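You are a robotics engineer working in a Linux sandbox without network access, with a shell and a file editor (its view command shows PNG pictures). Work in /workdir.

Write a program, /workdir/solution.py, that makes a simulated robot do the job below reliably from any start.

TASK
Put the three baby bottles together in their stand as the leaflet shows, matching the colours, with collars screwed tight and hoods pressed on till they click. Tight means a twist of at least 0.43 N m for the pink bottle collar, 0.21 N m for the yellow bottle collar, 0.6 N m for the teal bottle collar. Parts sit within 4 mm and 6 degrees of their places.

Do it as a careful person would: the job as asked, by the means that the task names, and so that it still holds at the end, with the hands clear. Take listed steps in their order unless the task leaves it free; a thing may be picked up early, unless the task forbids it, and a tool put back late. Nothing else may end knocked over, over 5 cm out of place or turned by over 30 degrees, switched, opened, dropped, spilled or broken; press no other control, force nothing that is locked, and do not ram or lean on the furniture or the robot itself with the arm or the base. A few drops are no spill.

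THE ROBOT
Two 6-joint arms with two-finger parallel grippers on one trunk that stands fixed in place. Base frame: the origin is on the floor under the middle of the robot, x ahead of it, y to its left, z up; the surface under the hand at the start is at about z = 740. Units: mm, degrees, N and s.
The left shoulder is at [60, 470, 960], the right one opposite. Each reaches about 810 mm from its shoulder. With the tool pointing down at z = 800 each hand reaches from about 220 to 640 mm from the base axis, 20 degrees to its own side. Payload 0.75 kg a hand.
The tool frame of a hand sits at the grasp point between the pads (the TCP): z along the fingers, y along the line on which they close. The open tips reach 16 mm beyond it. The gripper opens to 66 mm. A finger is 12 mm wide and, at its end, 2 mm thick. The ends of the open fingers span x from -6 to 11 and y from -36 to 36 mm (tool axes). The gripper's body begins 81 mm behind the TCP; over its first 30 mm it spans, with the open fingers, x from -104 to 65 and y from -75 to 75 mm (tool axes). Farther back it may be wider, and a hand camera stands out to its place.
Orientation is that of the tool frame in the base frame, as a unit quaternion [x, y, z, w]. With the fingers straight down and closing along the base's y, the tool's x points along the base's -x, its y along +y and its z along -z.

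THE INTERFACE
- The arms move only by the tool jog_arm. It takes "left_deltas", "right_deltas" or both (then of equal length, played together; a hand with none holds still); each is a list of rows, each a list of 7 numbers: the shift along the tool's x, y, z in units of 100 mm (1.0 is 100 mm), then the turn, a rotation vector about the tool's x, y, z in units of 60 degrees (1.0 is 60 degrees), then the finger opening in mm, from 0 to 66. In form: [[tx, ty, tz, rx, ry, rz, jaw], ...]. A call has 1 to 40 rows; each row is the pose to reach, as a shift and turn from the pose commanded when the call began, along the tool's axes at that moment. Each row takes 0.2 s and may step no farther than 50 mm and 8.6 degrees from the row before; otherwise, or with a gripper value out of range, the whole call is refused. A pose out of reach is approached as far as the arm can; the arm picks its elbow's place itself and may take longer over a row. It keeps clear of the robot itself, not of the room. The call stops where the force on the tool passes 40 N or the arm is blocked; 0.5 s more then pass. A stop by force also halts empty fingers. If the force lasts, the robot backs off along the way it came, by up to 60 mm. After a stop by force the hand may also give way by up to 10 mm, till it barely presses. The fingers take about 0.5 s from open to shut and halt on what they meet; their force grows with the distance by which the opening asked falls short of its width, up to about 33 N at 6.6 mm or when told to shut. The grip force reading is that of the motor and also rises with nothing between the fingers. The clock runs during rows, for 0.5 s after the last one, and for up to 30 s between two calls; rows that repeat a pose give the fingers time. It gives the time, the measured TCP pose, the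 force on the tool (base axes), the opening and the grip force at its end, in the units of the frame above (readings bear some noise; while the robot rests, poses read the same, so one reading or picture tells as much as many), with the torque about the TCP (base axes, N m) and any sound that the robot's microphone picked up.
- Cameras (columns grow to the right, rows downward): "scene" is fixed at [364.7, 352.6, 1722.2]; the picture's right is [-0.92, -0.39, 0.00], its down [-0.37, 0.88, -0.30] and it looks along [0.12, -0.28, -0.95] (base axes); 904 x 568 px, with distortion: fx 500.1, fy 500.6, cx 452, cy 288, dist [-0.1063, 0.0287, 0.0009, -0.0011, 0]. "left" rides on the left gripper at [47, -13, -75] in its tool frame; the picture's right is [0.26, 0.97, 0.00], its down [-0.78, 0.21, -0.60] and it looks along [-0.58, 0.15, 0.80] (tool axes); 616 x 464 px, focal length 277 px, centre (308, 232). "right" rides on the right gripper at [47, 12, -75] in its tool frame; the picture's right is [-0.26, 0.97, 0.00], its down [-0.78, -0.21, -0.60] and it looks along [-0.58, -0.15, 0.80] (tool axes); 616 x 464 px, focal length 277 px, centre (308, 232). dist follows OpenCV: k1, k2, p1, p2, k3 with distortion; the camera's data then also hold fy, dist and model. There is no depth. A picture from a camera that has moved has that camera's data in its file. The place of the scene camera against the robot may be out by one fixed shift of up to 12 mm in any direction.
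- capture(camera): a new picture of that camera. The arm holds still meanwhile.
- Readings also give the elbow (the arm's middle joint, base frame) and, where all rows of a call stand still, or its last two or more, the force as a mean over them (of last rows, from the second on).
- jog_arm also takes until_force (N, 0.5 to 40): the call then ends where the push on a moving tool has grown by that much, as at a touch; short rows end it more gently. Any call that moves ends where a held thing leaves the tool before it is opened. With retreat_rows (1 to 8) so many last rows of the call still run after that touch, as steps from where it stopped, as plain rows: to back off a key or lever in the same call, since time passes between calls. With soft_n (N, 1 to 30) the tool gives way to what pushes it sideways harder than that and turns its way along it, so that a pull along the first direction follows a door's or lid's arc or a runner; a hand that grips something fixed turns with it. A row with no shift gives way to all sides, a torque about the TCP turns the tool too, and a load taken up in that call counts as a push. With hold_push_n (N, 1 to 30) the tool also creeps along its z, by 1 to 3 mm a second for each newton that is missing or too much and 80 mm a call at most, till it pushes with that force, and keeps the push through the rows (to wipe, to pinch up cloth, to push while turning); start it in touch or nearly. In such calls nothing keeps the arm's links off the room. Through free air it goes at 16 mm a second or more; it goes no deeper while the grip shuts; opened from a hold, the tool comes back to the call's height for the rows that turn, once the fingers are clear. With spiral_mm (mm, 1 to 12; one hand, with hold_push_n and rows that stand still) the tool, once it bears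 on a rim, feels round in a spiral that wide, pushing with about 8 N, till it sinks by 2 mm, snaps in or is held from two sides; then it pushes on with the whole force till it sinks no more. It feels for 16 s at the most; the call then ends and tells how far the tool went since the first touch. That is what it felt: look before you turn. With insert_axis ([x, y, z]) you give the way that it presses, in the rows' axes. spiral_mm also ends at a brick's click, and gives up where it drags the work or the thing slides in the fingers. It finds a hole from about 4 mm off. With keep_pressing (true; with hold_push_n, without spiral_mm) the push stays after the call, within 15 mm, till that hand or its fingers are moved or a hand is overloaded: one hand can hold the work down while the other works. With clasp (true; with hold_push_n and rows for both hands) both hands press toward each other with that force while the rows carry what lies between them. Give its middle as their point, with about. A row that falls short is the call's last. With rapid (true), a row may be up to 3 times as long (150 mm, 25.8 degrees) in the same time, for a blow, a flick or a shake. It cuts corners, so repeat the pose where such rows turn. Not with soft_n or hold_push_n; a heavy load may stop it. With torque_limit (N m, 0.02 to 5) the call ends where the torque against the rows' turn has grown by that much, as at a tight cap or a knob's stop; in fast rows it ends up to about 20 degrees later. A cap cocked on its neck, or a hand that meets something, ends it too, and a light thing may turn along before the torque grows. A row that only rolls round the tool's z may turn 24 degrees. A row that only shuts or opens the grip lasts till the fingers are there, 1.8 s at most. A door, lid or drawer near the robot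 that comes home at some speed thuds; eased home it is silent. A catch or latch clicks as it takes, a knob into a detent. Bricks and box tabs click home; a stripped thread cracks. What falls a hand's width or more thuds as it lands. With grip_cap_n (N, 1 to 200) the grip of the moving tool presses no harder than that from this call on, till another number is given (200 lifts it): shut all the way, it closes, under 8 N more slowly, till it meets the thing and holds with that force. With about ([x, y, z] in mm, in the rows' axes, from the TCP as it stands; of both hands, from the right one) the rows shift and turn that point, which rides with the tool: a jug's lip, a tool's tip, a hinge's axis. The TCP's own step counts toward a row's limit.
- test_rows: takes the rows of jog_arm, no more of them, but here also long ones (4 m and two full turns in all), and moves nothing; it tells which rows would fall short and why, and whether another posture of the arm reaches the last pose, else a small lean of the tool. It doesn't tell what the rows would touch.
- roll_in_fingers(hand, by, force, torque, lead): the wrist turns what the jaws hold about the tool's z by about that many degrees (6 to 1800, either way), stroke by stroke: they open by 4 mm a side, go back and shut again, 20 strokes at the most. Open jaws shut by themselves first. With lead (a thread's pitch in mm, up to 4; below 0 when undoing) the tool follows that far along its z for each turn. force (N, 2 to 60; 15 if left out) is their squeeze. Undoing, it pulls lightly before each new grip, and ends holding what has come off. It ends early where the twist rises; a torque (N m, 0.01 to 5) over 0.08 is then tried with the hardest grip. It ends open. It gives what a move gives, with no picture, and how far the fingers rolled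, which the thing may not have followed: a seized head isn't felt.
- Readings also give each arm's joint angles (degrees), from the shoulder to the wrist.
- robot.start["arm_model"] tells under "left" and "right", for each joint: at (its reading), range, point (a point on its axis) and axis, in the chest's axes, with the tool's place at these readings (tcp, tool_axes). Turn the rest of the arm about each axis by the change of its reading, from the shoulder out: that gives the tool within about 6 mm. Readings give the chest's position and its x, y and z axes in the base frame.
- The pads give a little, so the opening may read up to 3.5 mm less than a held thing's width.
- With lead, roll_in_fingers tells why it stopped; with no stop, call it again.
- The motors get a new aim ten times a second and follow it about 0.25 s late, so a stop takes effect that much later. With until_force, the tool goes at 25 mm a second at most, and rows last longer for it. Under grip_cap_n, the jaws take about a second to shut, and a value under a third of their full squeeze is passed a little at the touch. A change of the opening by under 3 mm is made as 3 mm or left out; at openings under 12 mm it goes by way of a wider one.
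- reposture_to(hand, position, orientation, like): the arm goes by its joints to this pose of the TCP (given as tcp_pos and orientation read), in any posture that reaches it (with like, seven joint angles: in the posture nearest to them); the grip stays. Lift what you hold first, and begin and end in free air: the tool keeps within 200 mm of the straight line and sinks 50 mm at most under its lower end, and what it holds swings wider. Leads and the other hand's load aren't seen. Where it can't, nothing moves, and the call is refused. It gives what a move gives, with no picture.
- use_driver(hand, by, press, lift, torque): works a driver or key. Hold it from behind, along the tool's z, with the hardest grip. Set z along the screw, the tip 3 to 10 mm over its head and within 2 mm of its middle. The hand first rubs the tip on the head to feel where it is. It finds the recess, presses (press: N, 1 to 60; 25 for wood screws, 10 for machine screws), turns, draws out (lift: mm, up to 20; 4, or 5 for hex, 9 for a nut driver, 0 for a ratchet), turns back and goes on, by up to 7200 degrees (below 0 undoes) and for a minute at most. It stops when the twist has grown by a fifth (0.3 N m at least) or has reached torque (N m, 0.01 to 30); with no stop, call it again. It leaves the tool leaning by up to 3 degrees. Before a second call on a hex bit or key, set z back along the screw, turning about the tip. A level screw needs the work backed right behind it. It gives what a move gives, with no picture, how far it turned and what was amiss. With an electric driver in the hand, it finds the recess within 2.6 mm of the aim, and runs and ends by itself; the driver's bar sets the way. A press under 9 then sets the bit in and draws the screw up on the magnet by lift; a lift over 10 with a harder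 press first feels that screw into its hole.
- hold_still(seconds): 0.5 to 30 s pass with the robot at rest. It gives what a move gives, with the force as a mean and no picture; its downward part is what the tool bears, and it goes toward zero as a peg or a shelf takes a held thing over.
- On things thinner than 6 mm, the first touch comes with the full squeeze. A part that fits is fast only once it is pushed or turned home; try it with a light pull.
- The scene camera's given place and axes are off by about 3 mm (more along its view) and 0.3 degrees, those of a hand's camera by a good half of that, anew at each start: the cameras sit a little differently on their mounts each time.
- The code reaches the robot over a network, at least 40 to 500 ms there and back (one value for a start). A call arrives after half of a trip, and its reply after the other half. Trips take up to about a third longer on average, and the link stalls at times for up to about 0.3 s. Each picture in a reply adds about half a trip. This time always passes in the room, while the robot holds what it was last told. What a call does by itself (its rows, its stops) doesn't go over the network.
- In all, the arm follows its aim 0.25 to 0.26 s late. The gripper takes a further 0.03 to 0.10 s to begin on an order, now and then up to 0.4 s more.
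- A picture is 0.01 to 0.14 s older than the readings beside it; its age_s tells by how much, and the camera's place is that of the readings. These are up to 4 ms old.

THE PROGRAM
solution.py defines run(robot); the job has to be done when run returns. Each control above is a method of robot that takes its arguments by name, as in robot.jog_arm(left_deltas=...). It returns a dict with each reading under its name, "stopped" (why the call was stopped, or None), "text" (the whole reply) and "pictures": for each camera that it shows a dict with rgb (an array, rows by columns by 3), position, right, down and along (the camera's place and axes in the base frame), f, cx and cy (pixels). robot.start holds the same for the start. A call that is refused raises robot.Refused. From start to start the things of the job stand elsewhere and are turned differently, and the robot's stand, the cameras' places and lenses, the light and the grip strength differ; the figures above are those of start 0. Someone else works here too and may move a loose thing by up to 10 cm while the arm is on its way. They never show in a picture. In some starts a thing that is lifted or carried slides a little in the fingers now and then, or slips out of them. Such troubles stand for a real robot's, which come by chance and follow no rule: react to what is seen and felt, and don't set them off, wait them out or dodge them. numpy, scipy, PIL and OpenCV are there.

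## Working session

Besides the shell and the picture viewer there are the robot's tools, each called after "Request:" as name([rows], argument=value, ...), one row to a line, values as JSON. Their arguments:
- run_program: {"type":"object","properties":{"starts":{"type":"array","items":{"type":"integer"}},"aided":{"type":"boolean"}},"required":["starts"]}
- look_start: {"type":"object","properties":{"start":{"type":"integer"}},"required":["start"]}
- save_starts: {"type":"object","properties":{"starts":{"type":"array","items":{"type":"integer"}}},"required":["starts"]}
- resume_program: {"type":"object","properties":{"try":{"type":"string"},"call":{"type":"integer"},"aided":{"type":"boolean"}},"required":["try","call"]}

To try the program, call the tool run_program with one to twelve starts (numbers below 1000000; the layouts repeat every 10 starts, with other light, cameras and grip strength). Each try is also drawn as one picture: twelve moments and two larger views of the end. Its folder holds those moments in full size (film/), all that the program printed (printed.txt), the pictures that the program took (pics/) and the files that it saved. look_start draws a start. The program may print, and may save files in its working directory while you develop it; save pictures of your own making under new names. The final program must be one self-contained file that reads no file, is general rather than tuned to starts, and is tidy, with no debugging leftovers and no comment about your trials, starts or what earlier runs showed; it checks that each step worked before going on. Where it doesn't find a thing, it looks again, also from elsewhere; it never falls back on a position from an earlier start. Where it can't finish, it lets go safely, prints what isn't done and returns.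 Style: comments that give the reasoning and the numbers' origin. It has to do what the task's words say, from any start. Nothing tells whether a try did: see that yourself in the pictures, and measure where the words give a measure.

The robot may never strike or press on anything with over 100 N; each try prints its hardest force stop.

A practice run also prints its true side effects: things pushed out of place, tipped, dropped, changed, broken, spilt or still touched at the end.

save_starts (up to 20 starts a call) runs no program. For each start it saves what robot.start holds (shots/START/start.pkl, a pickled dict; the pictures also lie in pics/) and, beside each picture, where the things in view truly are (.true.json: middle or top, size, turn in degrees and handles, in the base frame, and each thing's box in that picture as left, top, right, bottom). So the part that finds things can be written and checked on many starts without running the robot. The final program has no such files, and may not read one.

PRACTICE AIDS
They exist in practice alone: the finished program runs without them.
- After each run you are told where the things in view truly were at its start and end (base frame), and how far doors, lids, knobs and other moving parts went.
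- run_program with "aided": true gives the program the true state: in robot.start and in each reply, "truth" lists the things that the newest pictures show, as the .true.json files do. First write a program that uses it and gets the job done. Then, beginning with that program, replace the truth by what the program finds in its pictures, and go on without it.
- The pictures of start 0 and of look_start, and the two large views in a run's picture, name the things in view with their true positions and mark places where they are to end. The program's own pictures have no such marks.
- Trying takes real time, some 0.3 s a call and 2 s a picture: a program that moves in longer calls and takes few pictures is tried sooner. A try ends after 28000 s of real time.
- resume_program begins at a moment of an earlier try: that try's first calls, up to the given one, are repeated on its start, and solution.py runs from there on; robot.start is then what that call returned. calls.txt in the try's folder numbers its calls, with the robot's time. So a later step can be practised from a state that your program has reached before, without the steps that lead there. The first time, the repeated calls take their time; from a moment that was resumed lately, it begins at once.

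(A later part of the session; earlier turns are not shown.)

View /workdir/tmp/a.png

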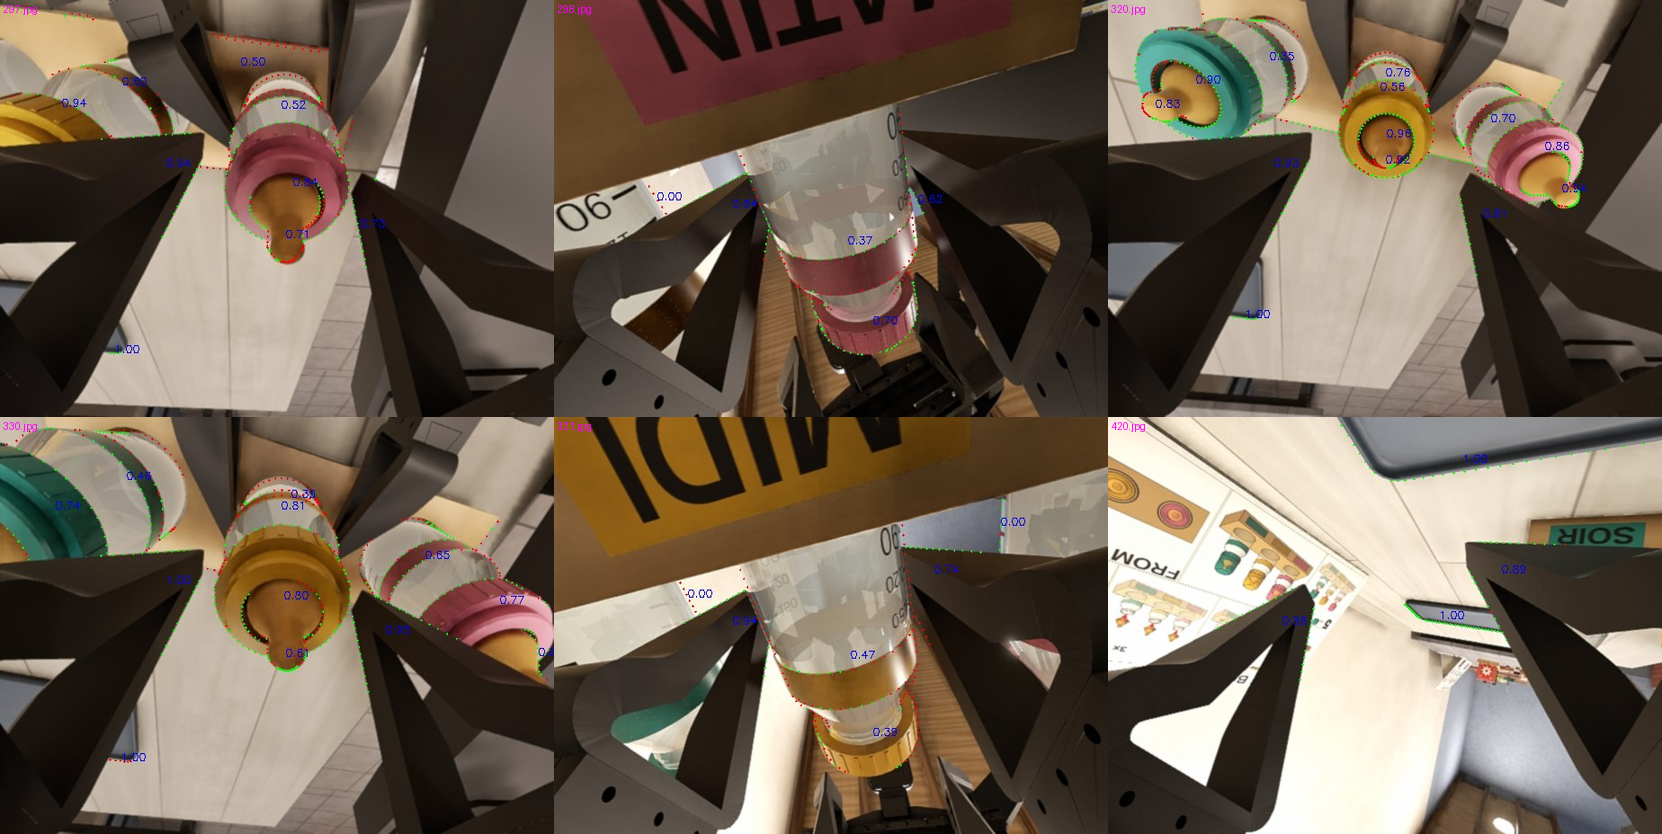

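```bash
cd /workdir; ls; wc -l src/*; cat src/a_head.py src/b_shapes.py
```

```text
__pycache__
dev
pics
runs
shots
solution.py
src
start0
tmp
   67 src/a_head.py
  206 src/b_shapes.py
   69 src/c_belief.py
  209 src/d_arm.py
  254 src/e_vision.py
  177 src/f_world.py
  127 src/g_moves.py
  362 src/h_job.py
 1471 total
"""Assembles three baby bottles in their stand.

Lengths are in mm and in the base frame; angles are in radians unless a name or a comment says degrees.
"""
from itertools import islice, permutations

import cv2
import numpy as np
from scipy.spatial import ConvexHull
from scipy.spatial.transform import Rotation

DEG = np.pi / 180
UP = np.array([0., 0., 1.])


class Failed(Exception):
    """A step did not work; the text says which and why."""


def norm(v):
    return np.linalg.norm(v, axis=-1)


def unit(v):
    return v / (norm(v)[..., None] + 1e-12)


def turn(vector):
    return Rotation.from_rotvec(vector).as_matrix()


def turn_vector(matrix):
    return Rotation.from_matrix(matrix).as_rotvec()


def about(axis, angle):
    i, j = (axis + 1) % 3, (axis + 2) % 3
    matrix = np.zeros(np.shape(angle) + (3, 3))
    matrix[..., axis, axis] = 1
    matrix[..., i, i] = matrix[..., j, j] = np.cos(angle)
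    matrix[..., j, i], matrix[..., i, j] = np.sin(angle), -np.sin(angle)
    return matrix


def about_y(angle):
    return about(1, angle)


def about_z(angle):
    return about(2, angle)


def pointing(yaw, tilt):
    """Tool axes with the fingers down, then swung by tilt toward the heading yaw; they close across that heading."""
    return about_z(yaw) @ about_y(np.pi - np.asarray(tilt))


def heading(v):
    return np.arctan2(v[..., 1], v[..., 0])


def wrap(angle):
    return (angle + np.pi) % (2 * np.pi) - np.pi


def skew(v):
    return np.cross(np.eye(3), v)


# -------------------------------------------------------------------------------------------------------- shapes
# Sizes are measured from pictures of the parts and of the hand.

TABLE_Z = 740.
TRAY_FLOOR = 5.
STAND_SIZE = np.array([270., 84., 36.])
WELL_PITCH, WELL_RADIUS, WELL_FLOOR = 88., 28., 6.
COLOURS = ('pink', 'yellow', 'teal')

# Each material's look as logarithms of brightness, red/green and blue/green, all against the table top.
PAINTS = dict(table=(0, 0, 0), pink=(-.25, .45, .21), yellow=(-.4, .18, -.9), teal=(-.6, -.6, 0),
              amber=(-.25, .17, -.53), wood=(.02, .1, -.25), tray=(-.8, -.08, .13), glass=(-.2, -.04, .045),
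              black=(-1.7, .07, -.09))
PAINTS |= {f'dark {name}': np.add(PAINTS[name], (-.8, 0, 0)) for name in COLOURS + ('wood',)}
PAINT = {name: i for i, name in enumerate(PAINTS)}
LOOKS = np.array(list(PAINTS.values()))
BEHIND = -1                         # stands for the paint of whatever lies behind an edge


def ring(radius, height, count=24):
    angle = np.arange(count) * 2 * np.pi / count
    return np.c_[radius * np.cos(angle), radius * np.sin(angle), np.full(count, height)]


def box(xs, ys, zs):
    return np.array([(x, y, z) for x in xs for y in ys for z in zs], float)


def circle_edge(radius, height):
    points = ring(radius, height, 48)
    return points, np.cross(UP, points) * 2 * np.pi / 48


def straight_edge(a, b, step=5.):
    a, b = np.array(a, float), np.array(b, float)
    count = int(norm(b - a) / step) + 1
    return a + (np.arange(count)[:, None] + .5) / count * (b - a), np.tile((b - a) / count, (count, 1))


class Shape:
    """A union of convex solids, each given as (corners, paint). Holes are painted on: (middle, radius, paint, rim's).

    `edges(eye)` yields the lines that a camera at `eye` can see, as (points, steps along the line, paint inside,
    paint outside, which points count). The inside is on the left of the steps.
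    """
    vagueness = .25                 # how far the real thing may differ from this model

    def __init__(self, solids, holes=()):
        self.holes, self.squash = holes, np.ones(3)     # a soft thing is seen scaled by this while it is gripped
        solids = solids + [(np.vstack([ring(radius, -1), ring(radius, .1)]) + middle, paint)
                           for middle, radius, paint, _ in holes]
        planes = [np.unique(ConvexHull(corners).equations.round(4), axis=0) for corners, _ in solids]
        self.solids, self.paints = solids, np.array([PAINT[paint] for _, paint in solids])
        self.firsts = np.cumsum([0] + [len(p) for p in planes[:-1]])
        self.normals, self.offsets = np.vstack(planes)[:, :3], np.vstack(planes)[:, 3]
        self.corners = np.vstack([corners for corners, _ in solids])
        self.middle, self.half = (self.corners.min(0) + self.corners.max(0)) / 2, np.ptp(self.corners, axis=0) / 2
        self.radius = norm(self.corners - self.middle).max()

    def skin(self, step):
        """Points all over the surface, about a step apart."""
        points = [self.corners]
        for corners, _ in self.solids:
            for a, b, c in corners[ConvexHull(corners).simplices]:
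                t = np.linspace(0, 1, int(2 * max(norm(b - a), norm(c - a)) / step) + 2)
                points += [a + u * (b - a) + t[t <= 1.001 - u, None] * (c - a) for u in t]
        points = np.vstack(points)
        return points[np.unique((points / step).round(), axis=0, return_index=True)[1]]

    def edges(self, eye):
        for middle, radius, paint, rim in self.holes:
            points, steps = circle_edge(radius, 0)
            yield points + middle, -steps, rim, paint, True

    def distance(self, points):
        """Never more than the true distance; the bounding box cuts off the reach of sharp corners."""
        planes = np.maximum.reduceat(points @ self.normals.T + self.offsets, self.firsts, axis=-1).min(-1)
        return np.maximum(planes, (abs(points - self.middle) - self.half).max(-1))

    def hit(self, eye, rays):
        """How far each ray goes till it enters the shape, and the paint there."""
        normals = self.normals / self.squash
        slope = rays @ normals.T + 1e-9
        depth = -(normals @ eye + self.offsets) / slope
        enter = np.maximum.reduceat(np.where(slope < 0, depth, 0), self.firsts, axis=1)
        leave = np.minimum.reduceat(np.where(slope > 0, depth, np.inf), self.firsts, axis=1)
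        depth = np.where((enter > 0) & (enter < leave), enter, np.inf)
        return depth.min(1), self.paints[depth.argmin(1)]


class Turned(Shape):
    """A body of revolution, from (radius, height) points; each stretch has the paint last named."""

    def __init__(self, *profile, holes=()):
        self.profile, self.skins = [], []
        for item in profile:
            if isinstance(item, str):
                paint = item
            else:
                self.profile.append(item)
                self.skins.append(paint)
        self.stretches = list(zip(self.profile, self.profile[1:], self.skins[1:]))
        self.height = self.profile[-1][1]
        super().__init__([(np.vstack([ring(*a), ring(*b)]), paint) for a, b, paint in self.stretches if b[1] > a[1]],
                         holes)

    def edges(self, eye):
        yield from super().edges(eye)
        around, away, last = unit(ring(1, 0, 48)), norm(eye[:2]) + 1e-6, None
        for (r0, z0), (r1, z1), paint in self.stretches:
            rise, taper = z1 - z0, r0 - r1
            front = rise * (around @ eye - r0) + taper * (eye[2] - z0) > 0
            if last:
                points, steps = circle_edge(r0, z0)
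                yield points, steps, paint, None, front & ~last[0]
                yield points, -steps, last[1], None, last[0] & ~front
                yield points, steps, paint, last[1], front & last[0] & (paint != last[1])
            last = front, paint
            cosine = (r0 - taper * (eye[2] - z0) / rise) / away if rise > 2 else 1
            for side in (1, -1) if abs(cosine) < 1 else ():
                out = about_z(heading(eye) + side * np.arccos(cosine))[:, 0]
                points, steps = straight_edge(r0 * out + z0 * UP, r1 * out + z1 * UP, 3.)
                yield points, side * steps, paint, None, True


class Stand(Shape):
    def __init__(self):
        x, y, z = STAND_SIZE / [2, 2, 1]
        self.outline = np.array([(x, y, 0), (-x, y, 0), (-x, -y, 0), (x, -y, 0)])
        self.wells = np.outer([-1, 0, 1], [WELL_PITCH, 0, 0])
        super().__init__([(box((-x, x), (-y, y), (z - .1, z)), 'wood'), (box((-x, x), (-y, y), (0, z - .1)), 'dark wood')],
                         [(well + z * UP, WELL_RADIUS, 'dark wood', 'wood') for well in self.wells])

    def edges(self, eye):
        yield from super().edges(eye)
        top = STAND_SIZE[2] * UP
        for a, b in zip(self.outline, np.roll(self.outline, -1, axis=0)):
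            front = np.cross(b - a, UP) @ (eye - a) > 0
            yield *straight_edge(a + top, b + top), 'wood', 'dark wood' if front else None, True
            yield *straight_edge(a, b), 'dark wood', None, front


class Tray(Shape):
    vagueness = 1.
    HALF, RIM, CORNER = np.array([85., 130., 0.]), 12.4, 20.4

    def __init__(self):
        bends = ring(self.CORNER, 0, 12)
        self.outline = np.vstack([np.roll(bends, -3 * i, axis=0)[:4] + (self.HALF - self.CORNER) * [x, y, 0]
                                  for i, (x, y) in enumerate(((1, 1), (-1, 1), (-1, -1), (1, -1)))])
        slab = lambda corners, top: (np.vstack([corners, corners + top * UP]), 'tray')
        sides = [np.roll(self.outline, -4 * i - 2, axis=0)[:4] for i in range(4)]
        super().__init__([slab(self.outline, TRAY_FLOOR)] + [slab(side, self.RIM) for side in sides])

    def edges(self, eye):
        """Only the rim's far sides: the near ones merge with their shadows."""
        rim = self.outline + self.RIM * UP
        for a, b in zip(rim, np.roll(rim, -1, axis=0)):
            yield *straight_edge(a, b, 8.), 'tray', None, unit(np.cross(b - a, UP)) @ unit(eye - a) < .15


class Finger(Shape):
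    """In tool axes, with the pad's face at y = 0; `side` is the sign of y on which the finger lies."""
    vagueness = .15
    BLADE = np.array([(8.4, 0, 15.6), (-1, -.1, 16.95), (8.33, 2.51, 15.64), (-1, 2.5, 16.9),
                      (21, 4, -43), (-22.24, 5.65, -43), (20.62, 26.43, -43), (-22, 26.4, -43)])
    ROOT = np.vstack([BLADE[4:], box((-26, 29), (5, 32), (-51, -72))])

    def __init__(self, side):
        self.side = side
        super().__init__([(corners * [1, side, 1], 'black') for corners in (self.BLADE, self.ROOT)])

    def edges(self, eye):
        """The two long edges that stand out as the hand's own camera sees them."""
        corners = self.BLADE * [1, self.side, 1]
        for a, b in ((6, 2), (1, 5)):
            points, steps = straight_edge(corners[a], corners[b], 3.)
            yield points, self.side * steps, 'black', None, (points[:, 2] > -18) & (points[:, 2] < 14)


def part_shape(kind, colour):
    return {'bottle': lambda: Turned('glass', (0, 0), (27, 0), (27, 69.2), colour, (27, 84.1), 'glass', (27, 87),
                                     (17.5, 106), (17.5, 118), (0, 118)),
            'teat': lambda: Turned('amber', (0, 0), (12.6, 0), (12.6, 7.3), (17.5, 7.3), (17.5, 10.3), (12.6, 10.3),
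                                   (12.6, 19.2), (5.3, 30.1), (5.3, 39.5), (3.2, 43), (0, 43)),
            'collar': lambda: Turned(colour, (0, 0), (23.7, 0), (23.7, 13.1), (20.2, 13.1), (20.2, 19), (19.2, 20),
                                     (0, 20), holes=[(20 * UP, 13.4, f'dark {colour}', colour)]),
            'hood': lambda: Turned(colour, (0, 0), (23.2, 0), (22.4, 31.6), (20.9, 37.8), (12.2, 43), (0, 43)),
            }[kind]()


# The gripper's body in tool axes: slide rail, spare camera block, wrist, and the camera on its own side.
def palm_shape(side):
    return Shape([(corners, 'black') for corners in (
        box((-28, 32), (-76, 76), (-120, -72)), box((-111, -25), (-22, 22), (-130, -81)),
        box((-30, 30), (-32, 32), (-230, -120)), box((25, 66), (-2 * side, 28 * side), (-97, -70)))])


def link_shape(length):
    return Shape([(np.vstack([ring(45, -35, 8), ring(45, length + 35, 8)]), 'black')])


TABLE = Shape([(box((175, 1000), (-900, 900), (TABLE_Z - 50, TABLE_Z)), 'table')])
PLATFORM = Shape([(box((-300, 175), (-700, 700), (600, 833)), 'black')])       # what the arms stand on
```

```bash
cd /workdir; cat src/c_belief.py src/d_arm.py
```

```text
# ------------------------------------------------------------------------------------------- what is known, and how well

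class Belief:
    """The errors of all poses and of both arms form one Gaussian, so a look at one thing also tells of the others.

    Each member owns some of its columns, and can `nudge` itself by a correction.
    """

    def __init__(self):
        self.cov, self.members = np.zeros((0, 0)), []

    def enrol(self, member, sigmas):
        first = len(self.cov)
        self.cov = np.pad(self.cov, (0, len(sigmas)))
        self.cov[first:, first:] = np.diag(np.square(sigmas))
        self.members.append(member)
        return slice(first, len(self.cov))

    def nudge(self, correction):
        for member in self.members:
            member.nudge(correction[member.columns])


class Body:
    """Something with a pose in the frame of its parent: an arm, another body, or None for the base frame."""

    def __init__(self, belief, name, shape=None, paint='black'):
        self.belief, self.name, self.shape, self.paint = belief, name, shape, paint
        self.columns = belief.enrol(self, np.zeros(6))
        self.parent, self.at, self.axes = None, np.zeros(3), np.eye(3)

    def put(self, parent, at, axes, shift, swing, pivot=None):
        """Starts afresh at a pose, with the doubts given as for `loosen`."""
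        self.parent, self.at, self.axes = parent, np.array(at, float), axes
        self.belief.cov[self.columns] = self.belief.cov[:, self.columns] = 0
        return self.loosen(shift, swing, pivot)

    def loosen(self, shift, swing, pivot=None):
        """Adds doubt: sigmas along, and in degrees about, the parent's axes; the swing is about `pivot`."""
        root = np.eye(6)
        if pivot is not None:
            root[:3, 3:] = skew(pivot - self.at)
        root = root * np.r_[shift * np.ones(3), swing * np.full(3, DEG)]
        self.belief.cov[self.columns, self.columns] += root @ root.T
        return self

    def nudge(self, correction):
        self.at, self.axes = self.at + correction[:3], turn(correction[3:]) @ self.axes

    def frame(self):
        return self.parent.pose() if self.parent else (np.zeros(3), np.eye(3))

    def pose(self):
        at, axes = self.frame()
        return at + axes @ self.at, axes @ self.axes

    def point(self, height=0.):
        at, axes = self.pose()
        return at + height * axes[:, 2]

    def motion(self, point):
        """How the errors shift a point that rides on this body (three rows), and turn the body (three rows)."""
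        jac = self.parent.motion(point) if self.parent else np.zeros((6, len(self.belief.cov)))
        at, axes = self.frame()
        lever = skew(at + axes @ self.at - point)
        jac[:, self.columns] += np.block([[axes, lever @ axes], [np.zeros((3, 3)), axes]])
        return jac


# ---------------------------------------------------------------------------------------------------------- arms

class Arm:
    """One arm: its kinematics, what the pictures have taught about its errors, and its moves.

    Joint angles are kept in a plain z-y-y-z-y-z form, which has a closed inverse. `read` are the angles at the
    motors, `q` the true ones.
    """
    # Friction lets a joint rest anywhere in a band round its command. Half widths and middles of these bands, as
    # small steps of the joints to and fro show them; one shoulder carries the whole arm and has the widest.
    BAND = np.array([[.17, .45, .40, .25, .12, .20], [0, 1.4, 0, 0, 0, 0]]) * DEG
    BAND_MIDDLE = np.array([[0, 0, 0, 0, 0, 0], [0, 3.3, -1.7, 0, 1.6, 0]]) * DEG
    STIFFNESS = np.array([43, 165, 200, 10, 37, 10.4]) * 1000       # N mm a radian, from pressing on a fixed thing
    # Sigmas of the errors; together they make the 2 to 6 degrees by which the hand may differ from its reading.
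    OFFSET = np.array([1.5, 1.5, 1.5, 2.5, 2.5, 2.5]) * DEG
    SAG = np.array([0, 1, 1, 2, 2, 0]) * DEG / 1000
    PLAY = np.array([.06, .06, .06, .15, .15, .15]) * DEG
    PLAY_TRAVEL = 10 * DEG          # a joint forgets its play over about this much travel

    def __init__(self, robot, belief, name):
        self.robot, self.belief, self.name = robot, belief, name
        model = robot.start['arm_model'][name]
        chest, origin = np.transpose(robot.start['chest axes']), robot.start['chest position']
        self.used = [i for i, (low, high) in enumerate(model['range']) if high > low]
        points = np.array(model['point'])[self.used] @ chest.T + origin
        tcp = chest @ model['tcp'] + origin
        self.shoulder = points[1]
        self.links = norm(np.diff([points[1], points[2], points[4], tcp], axis=0))
        # Errors, learnt from pictures: joint offsets, sag per lever arm, play that comes and goes, shift of the base.
        self.errors = np.zeros(21)
        self.offset, self.sag, self.play, self.shift = np.split(self.errors, [6, 12, 18])
        self.columns = belief.enrol(self, np.r_[self.OFFSET, self.SAG, self.PLAY, 4, 4, 3])
        q = self.inverse(tcp, chest @ np.transpose(model['tool_axes']))
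        self.sign = np.sign(np.sum(self.chain(q)[3] * (np.array(model['axis'])[self.used] @ chest.T), axis=1))
        self.zero = q - self.sign * np.radians(model['at'])[self.used]
        self.limits = np.sort(self.zero + self.sign * np.radians(model['range'])[self.used].T, axis=0)
        self.lag = np.zeros(6)          # where each joint stands in its friction band
        self.jaw = 66.
        self.read = q
        side = -1 if name == 'left' else 1
        self.palm = palm_shape(side)
        self.link_shapes = [link_shape(length) for length in self.links[:2]]
        self.fingers = [Body(belief, 'finger', Finger(y)).put(self, (0, 0, 0), np.eye(3), 0, 0) for y in (-1, 1)]
        self.skins = [self.palm.skin(14)] + [finger.shape.skin(6) for finger in self.fingers]
        self.held, self.heard = None, ''
        self.note(robot.start)

    def chain(self, q):
        """TCP, tool axes, and a point on and the direction of each joint axis, for one or many postures."""
        q = np.asarray(q)
        frame, point, points, axes = np.eye(3), self.shoulder + np.zeros(q.shape[:-1] + (3,)), [], []
        for i, length in enumerate((0, self.links[0], self.links[1], 0, 0, self.links[2])):
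            pitch = i in (1, 2, 4)
            frame = frame @ (about_y if pitch else about_z)(q[..., i])
            points.append(point)
            axes.append(frame[..., 1 if pitch else 2])
            point = point + length * frame[..., 2]
        return point, frame, np.stack(points, -2), np.stack(axes, -2)

    def jacobian(self, q):
        tcp, _, points, axes = self.chain(q)
        return np.concatenate([np.cross(axes, tcp[..., None, :] - points), axes], -1).swapaxes(-1, -2)

    def inverse(self, tcp, axes):
        """The elbow-up posture with the forearm rolled least; nan where the pose is out of reach."""
        upper, fore, hand = self.links
        wrist = tcp - hand * axes[..., 2] - self.shoulder - self.shift
        span = norm(wrist)
        bend = (span ** 2 - upper ** 2 - fore ** 2) / (2 * upper * fore)
        elbow = np.arccos(np.where(abs(bend) <= 1, bend, np.nan))
        lean = np.arccos(wrist[..., 2] / span) - np.arctan2(fore * np.sin(elbow), upper + fore * np.cos(elbow))
        waist = heading(wrist)
        rest = (about_z(waist) @ about_y(np.nan_to_num(lean + elbow))).swapaxes(-1, -2) @ axes
        roll = (heading(rest[..., 2]) + np.pi / 2) % np.pi - np.pi / 2
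        rest = about_z(-roll) @ rest
        pitch = np.arctan2(rest[..., 0, 2], rest[..., 2, 2])
        return np.stack([waist, lean, elbow, roll, pitch, np.arctan2(rest[..., 1, 0], rest[..., 1, 1])], -1)

    def allows(self, q, spare=2 * DEG):
        """Whether postures are within the joints' ranges, and clear of the stretched elbow's singularity."""
        return ((q > self.limits[0] + spare) & (q < self.limits[1] - spare)).all(-1) & (q[..., 2] > 16 * DEG)

    def bearing(self, point):
        return heading(point - self.shoulder)

    def error(self, q):
        """True minus read joint angles. A joint sags with the lever of the hand's weight about it."""
        return self.offset + self.sag * self.jacobian(q)[..., 2, :] + self.play * self.memory(q)

    def memory(self, q):
        return np.exp(-abs(q - self.read) / self.PLAY_TRAVEL)

    def nudge(self, correction):
        self.errors += correction

    def motion(self, point):
        """As Body.motion, for the hand."""
        joints = self.jacobian(self.q)
        joints[:3] += skew(self.pose()[0] - point) @ joints[3:]
        jac = np.zeros((6, len(self.belief.cov)))
        jac[:, self.columns] = np.c_[joints, joints * self.jacobian(self.read)[2], joints, np.eye(6, 3)]
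        return jac

    def solids(self):
        """The arm's own pieces as (shape, position, axes, owner)."""
        q = self.q
        joints = self.chain(q)[2] + self.shift
        links = [(shape, joints[i], about_z(q[0]) @ about_y(q[1:i + 1].sum()), self)
                 for i, shape in zip((1, 2), self.link_shapes)]
        return links + [(self.palm, *self.pose(), self)] + [(f.shape, *f.pose(), f) for f in self.fingers]

    @property
    def q(self):
        return self.read + self.error(self.read)

    def pose(self, q=None):
        tcp, axes = self.chain(self.q if q is None else q)[:2]
        return tcp + self.shift, axes

    def note(self, reply):
        """Takes in a reply. Joint and tool readings are both rounded, so the two are averaged by their steps."""
        get = lambda key: np.array(reply[f'{self.name}_{key}'], float)
        q = self.zero + self.sign * np.radians(get('joint angles'))[self.used]
        tcp, axes = self.chain(q)[:2]
        miss = np.r_[get('tcp_pos') - tcp, turn_vector(Rotation.from_quat(get('orientation')).as_matrix() @ axes.T)]
        weight = 1 / np.repeat([.15, .055 * DEG], 3)
        jac = self.jacobian(q) * weight[:, None]
        q = q + np.linalg.solve(jac.T @ jac + np.eye(6) / (.03 * DEG) ** 2, jac.T @ (weight * miss))
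        kept, play, cov = self.memory(q), np.arange(12, 18) + self.columns.start, self.belief.cov
        self.play *= kept
        cov[play] *= kept[:, None]
        cov[:, play] *= kept
        cov[play, play] += (1 - kept ** 2) * self.PLAY ** 2
        self.read = q
        self.force, self.torque, self.gap = get('wrist_force'), get('wrist_torque'), float(get('finger_gap'))
        self.reply = reply
        for finger in self.fingers:
            finger.at[1] = finger.shape.side * self.gap / 2

    def jog(self, rows, **options):
        self.note(self.robot.jog_arm(**{f'{self.name}_deltas': np.asarray(rows, float).tolist()}, **options))
        self.heard += ''.join(line for line in self.reply['text'].splitlines() if line.startswith('heard'))
        return self.reply['stopped']

    def command(self, aims, **options):
        """Sends motor aims as rows. Returns why the call was stopped, or None."""
        aim = self.aim
        start, start_axes = self.chain(aim)[:2]
        tcp, axes = self.chain(aims)[:2]
        rows = np.c_[(tcp - start) @ start_axes / 100, turn_vector(start_axes.T @ axes) / (60 * DEG),
                     np.full(len(aims), self.jaw)]
        stopped = self.jog(rows, **options)
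        # After a stop the robot aims at where it stands.
        self.lag = np.zeros(6) if stopped else self.read - aims[-1] - self.band(self.read)[1]
        return stopped

    def follow(self, path, free=True):
        """Runs through true postures, aiming ahead of each joint by its friction band."""
        for piece in np.array_split(path, 1 + len(path) // 36):
            before, lag, aims = self.read, self.lag, []
            wanted = piece - self.error(piece)
            steps = np.diff(np.vstack([before, wanted]), axis=0)
            for q, step in zip(wanted, steps):
                # The factor crosses a band within a twelfth of its width, so a joint that hardly moves is left be.
                band, middle = self.band(q)
                lag = np.clip(lag - 12 * step, -band, band)
                aims.append(q - lag - middle)
            stopped = self.command(np.array(aims + aims[-1:]))
            if stopped:
                return stopped
            if free:
                moved = (self.read - before) * np.sign(steps[-1]) > .25 * DEG
                self.lag = np.where(moved, -np.sign(steps[-1]) * band, np.clip(self.lag, -band, band))
        return None

    def line(self, start, tcp, axes, step=15.):
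        """Postures along a straight line from the posture start to a pose."""
        first, first_axes = self.pose(start)
        swing = turn_vector(axes @ first_axes.T)
        count = int(max(norm(tcp - first) / step, norm(swing) / (4 * DEG))) + 1
        t = np.arange(1, count + 1)[:, None] / count
        return self.inverse(first + t * (tcp - first), turn(t * swing) @ first_axes)

    def sweep(self, start, end):
        """Postures along a straight line of the joints, in steps of at most 30 mm and 6 degrees of the tool."""
        tcp, axes = self.chain(np.linspace(start, end, 21))[:2]
        turns = norm(turn_vector(axes[1:] @ axes[:-1].swapaxes(1, 2)))
        count = int(20 * max(norm(np.diff(tcp, axis=0)).max() / 30, turns.max() / (6 * DEG))) + 1
        return np.linspace(start, end, count + 1)[1:]

    @property
    def aim(self):
        return self.read - self.lag - self.band(self.read)[1]

    def band(self, q):
        load = [1, norm((self.chain(q)[0] - self.shoulder)[:2]) / 1000]
        return load @ self.BAND, load @ self.BAND_MIDDLE

    def grip(self, jaw, force=200):
        self.jaw, before = jaw, self.read
        self.jog([[0, 0, 0, 0, 0, 0, jaw]] * 3, grip_cap_n=force)
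        self.lag = self.lag + self.read - before

    def roll(self, angle, step, **options):
        """Turns the last joint alone, clockwise as the hand looks; `step` is the turn per row."""
        count = int(np.ceil(abs(angle) / step))
        return self.command(self.aim + np.outer(np.arange(1, count + 1) / count, np.eye(6)[5] * angle), **options)
```

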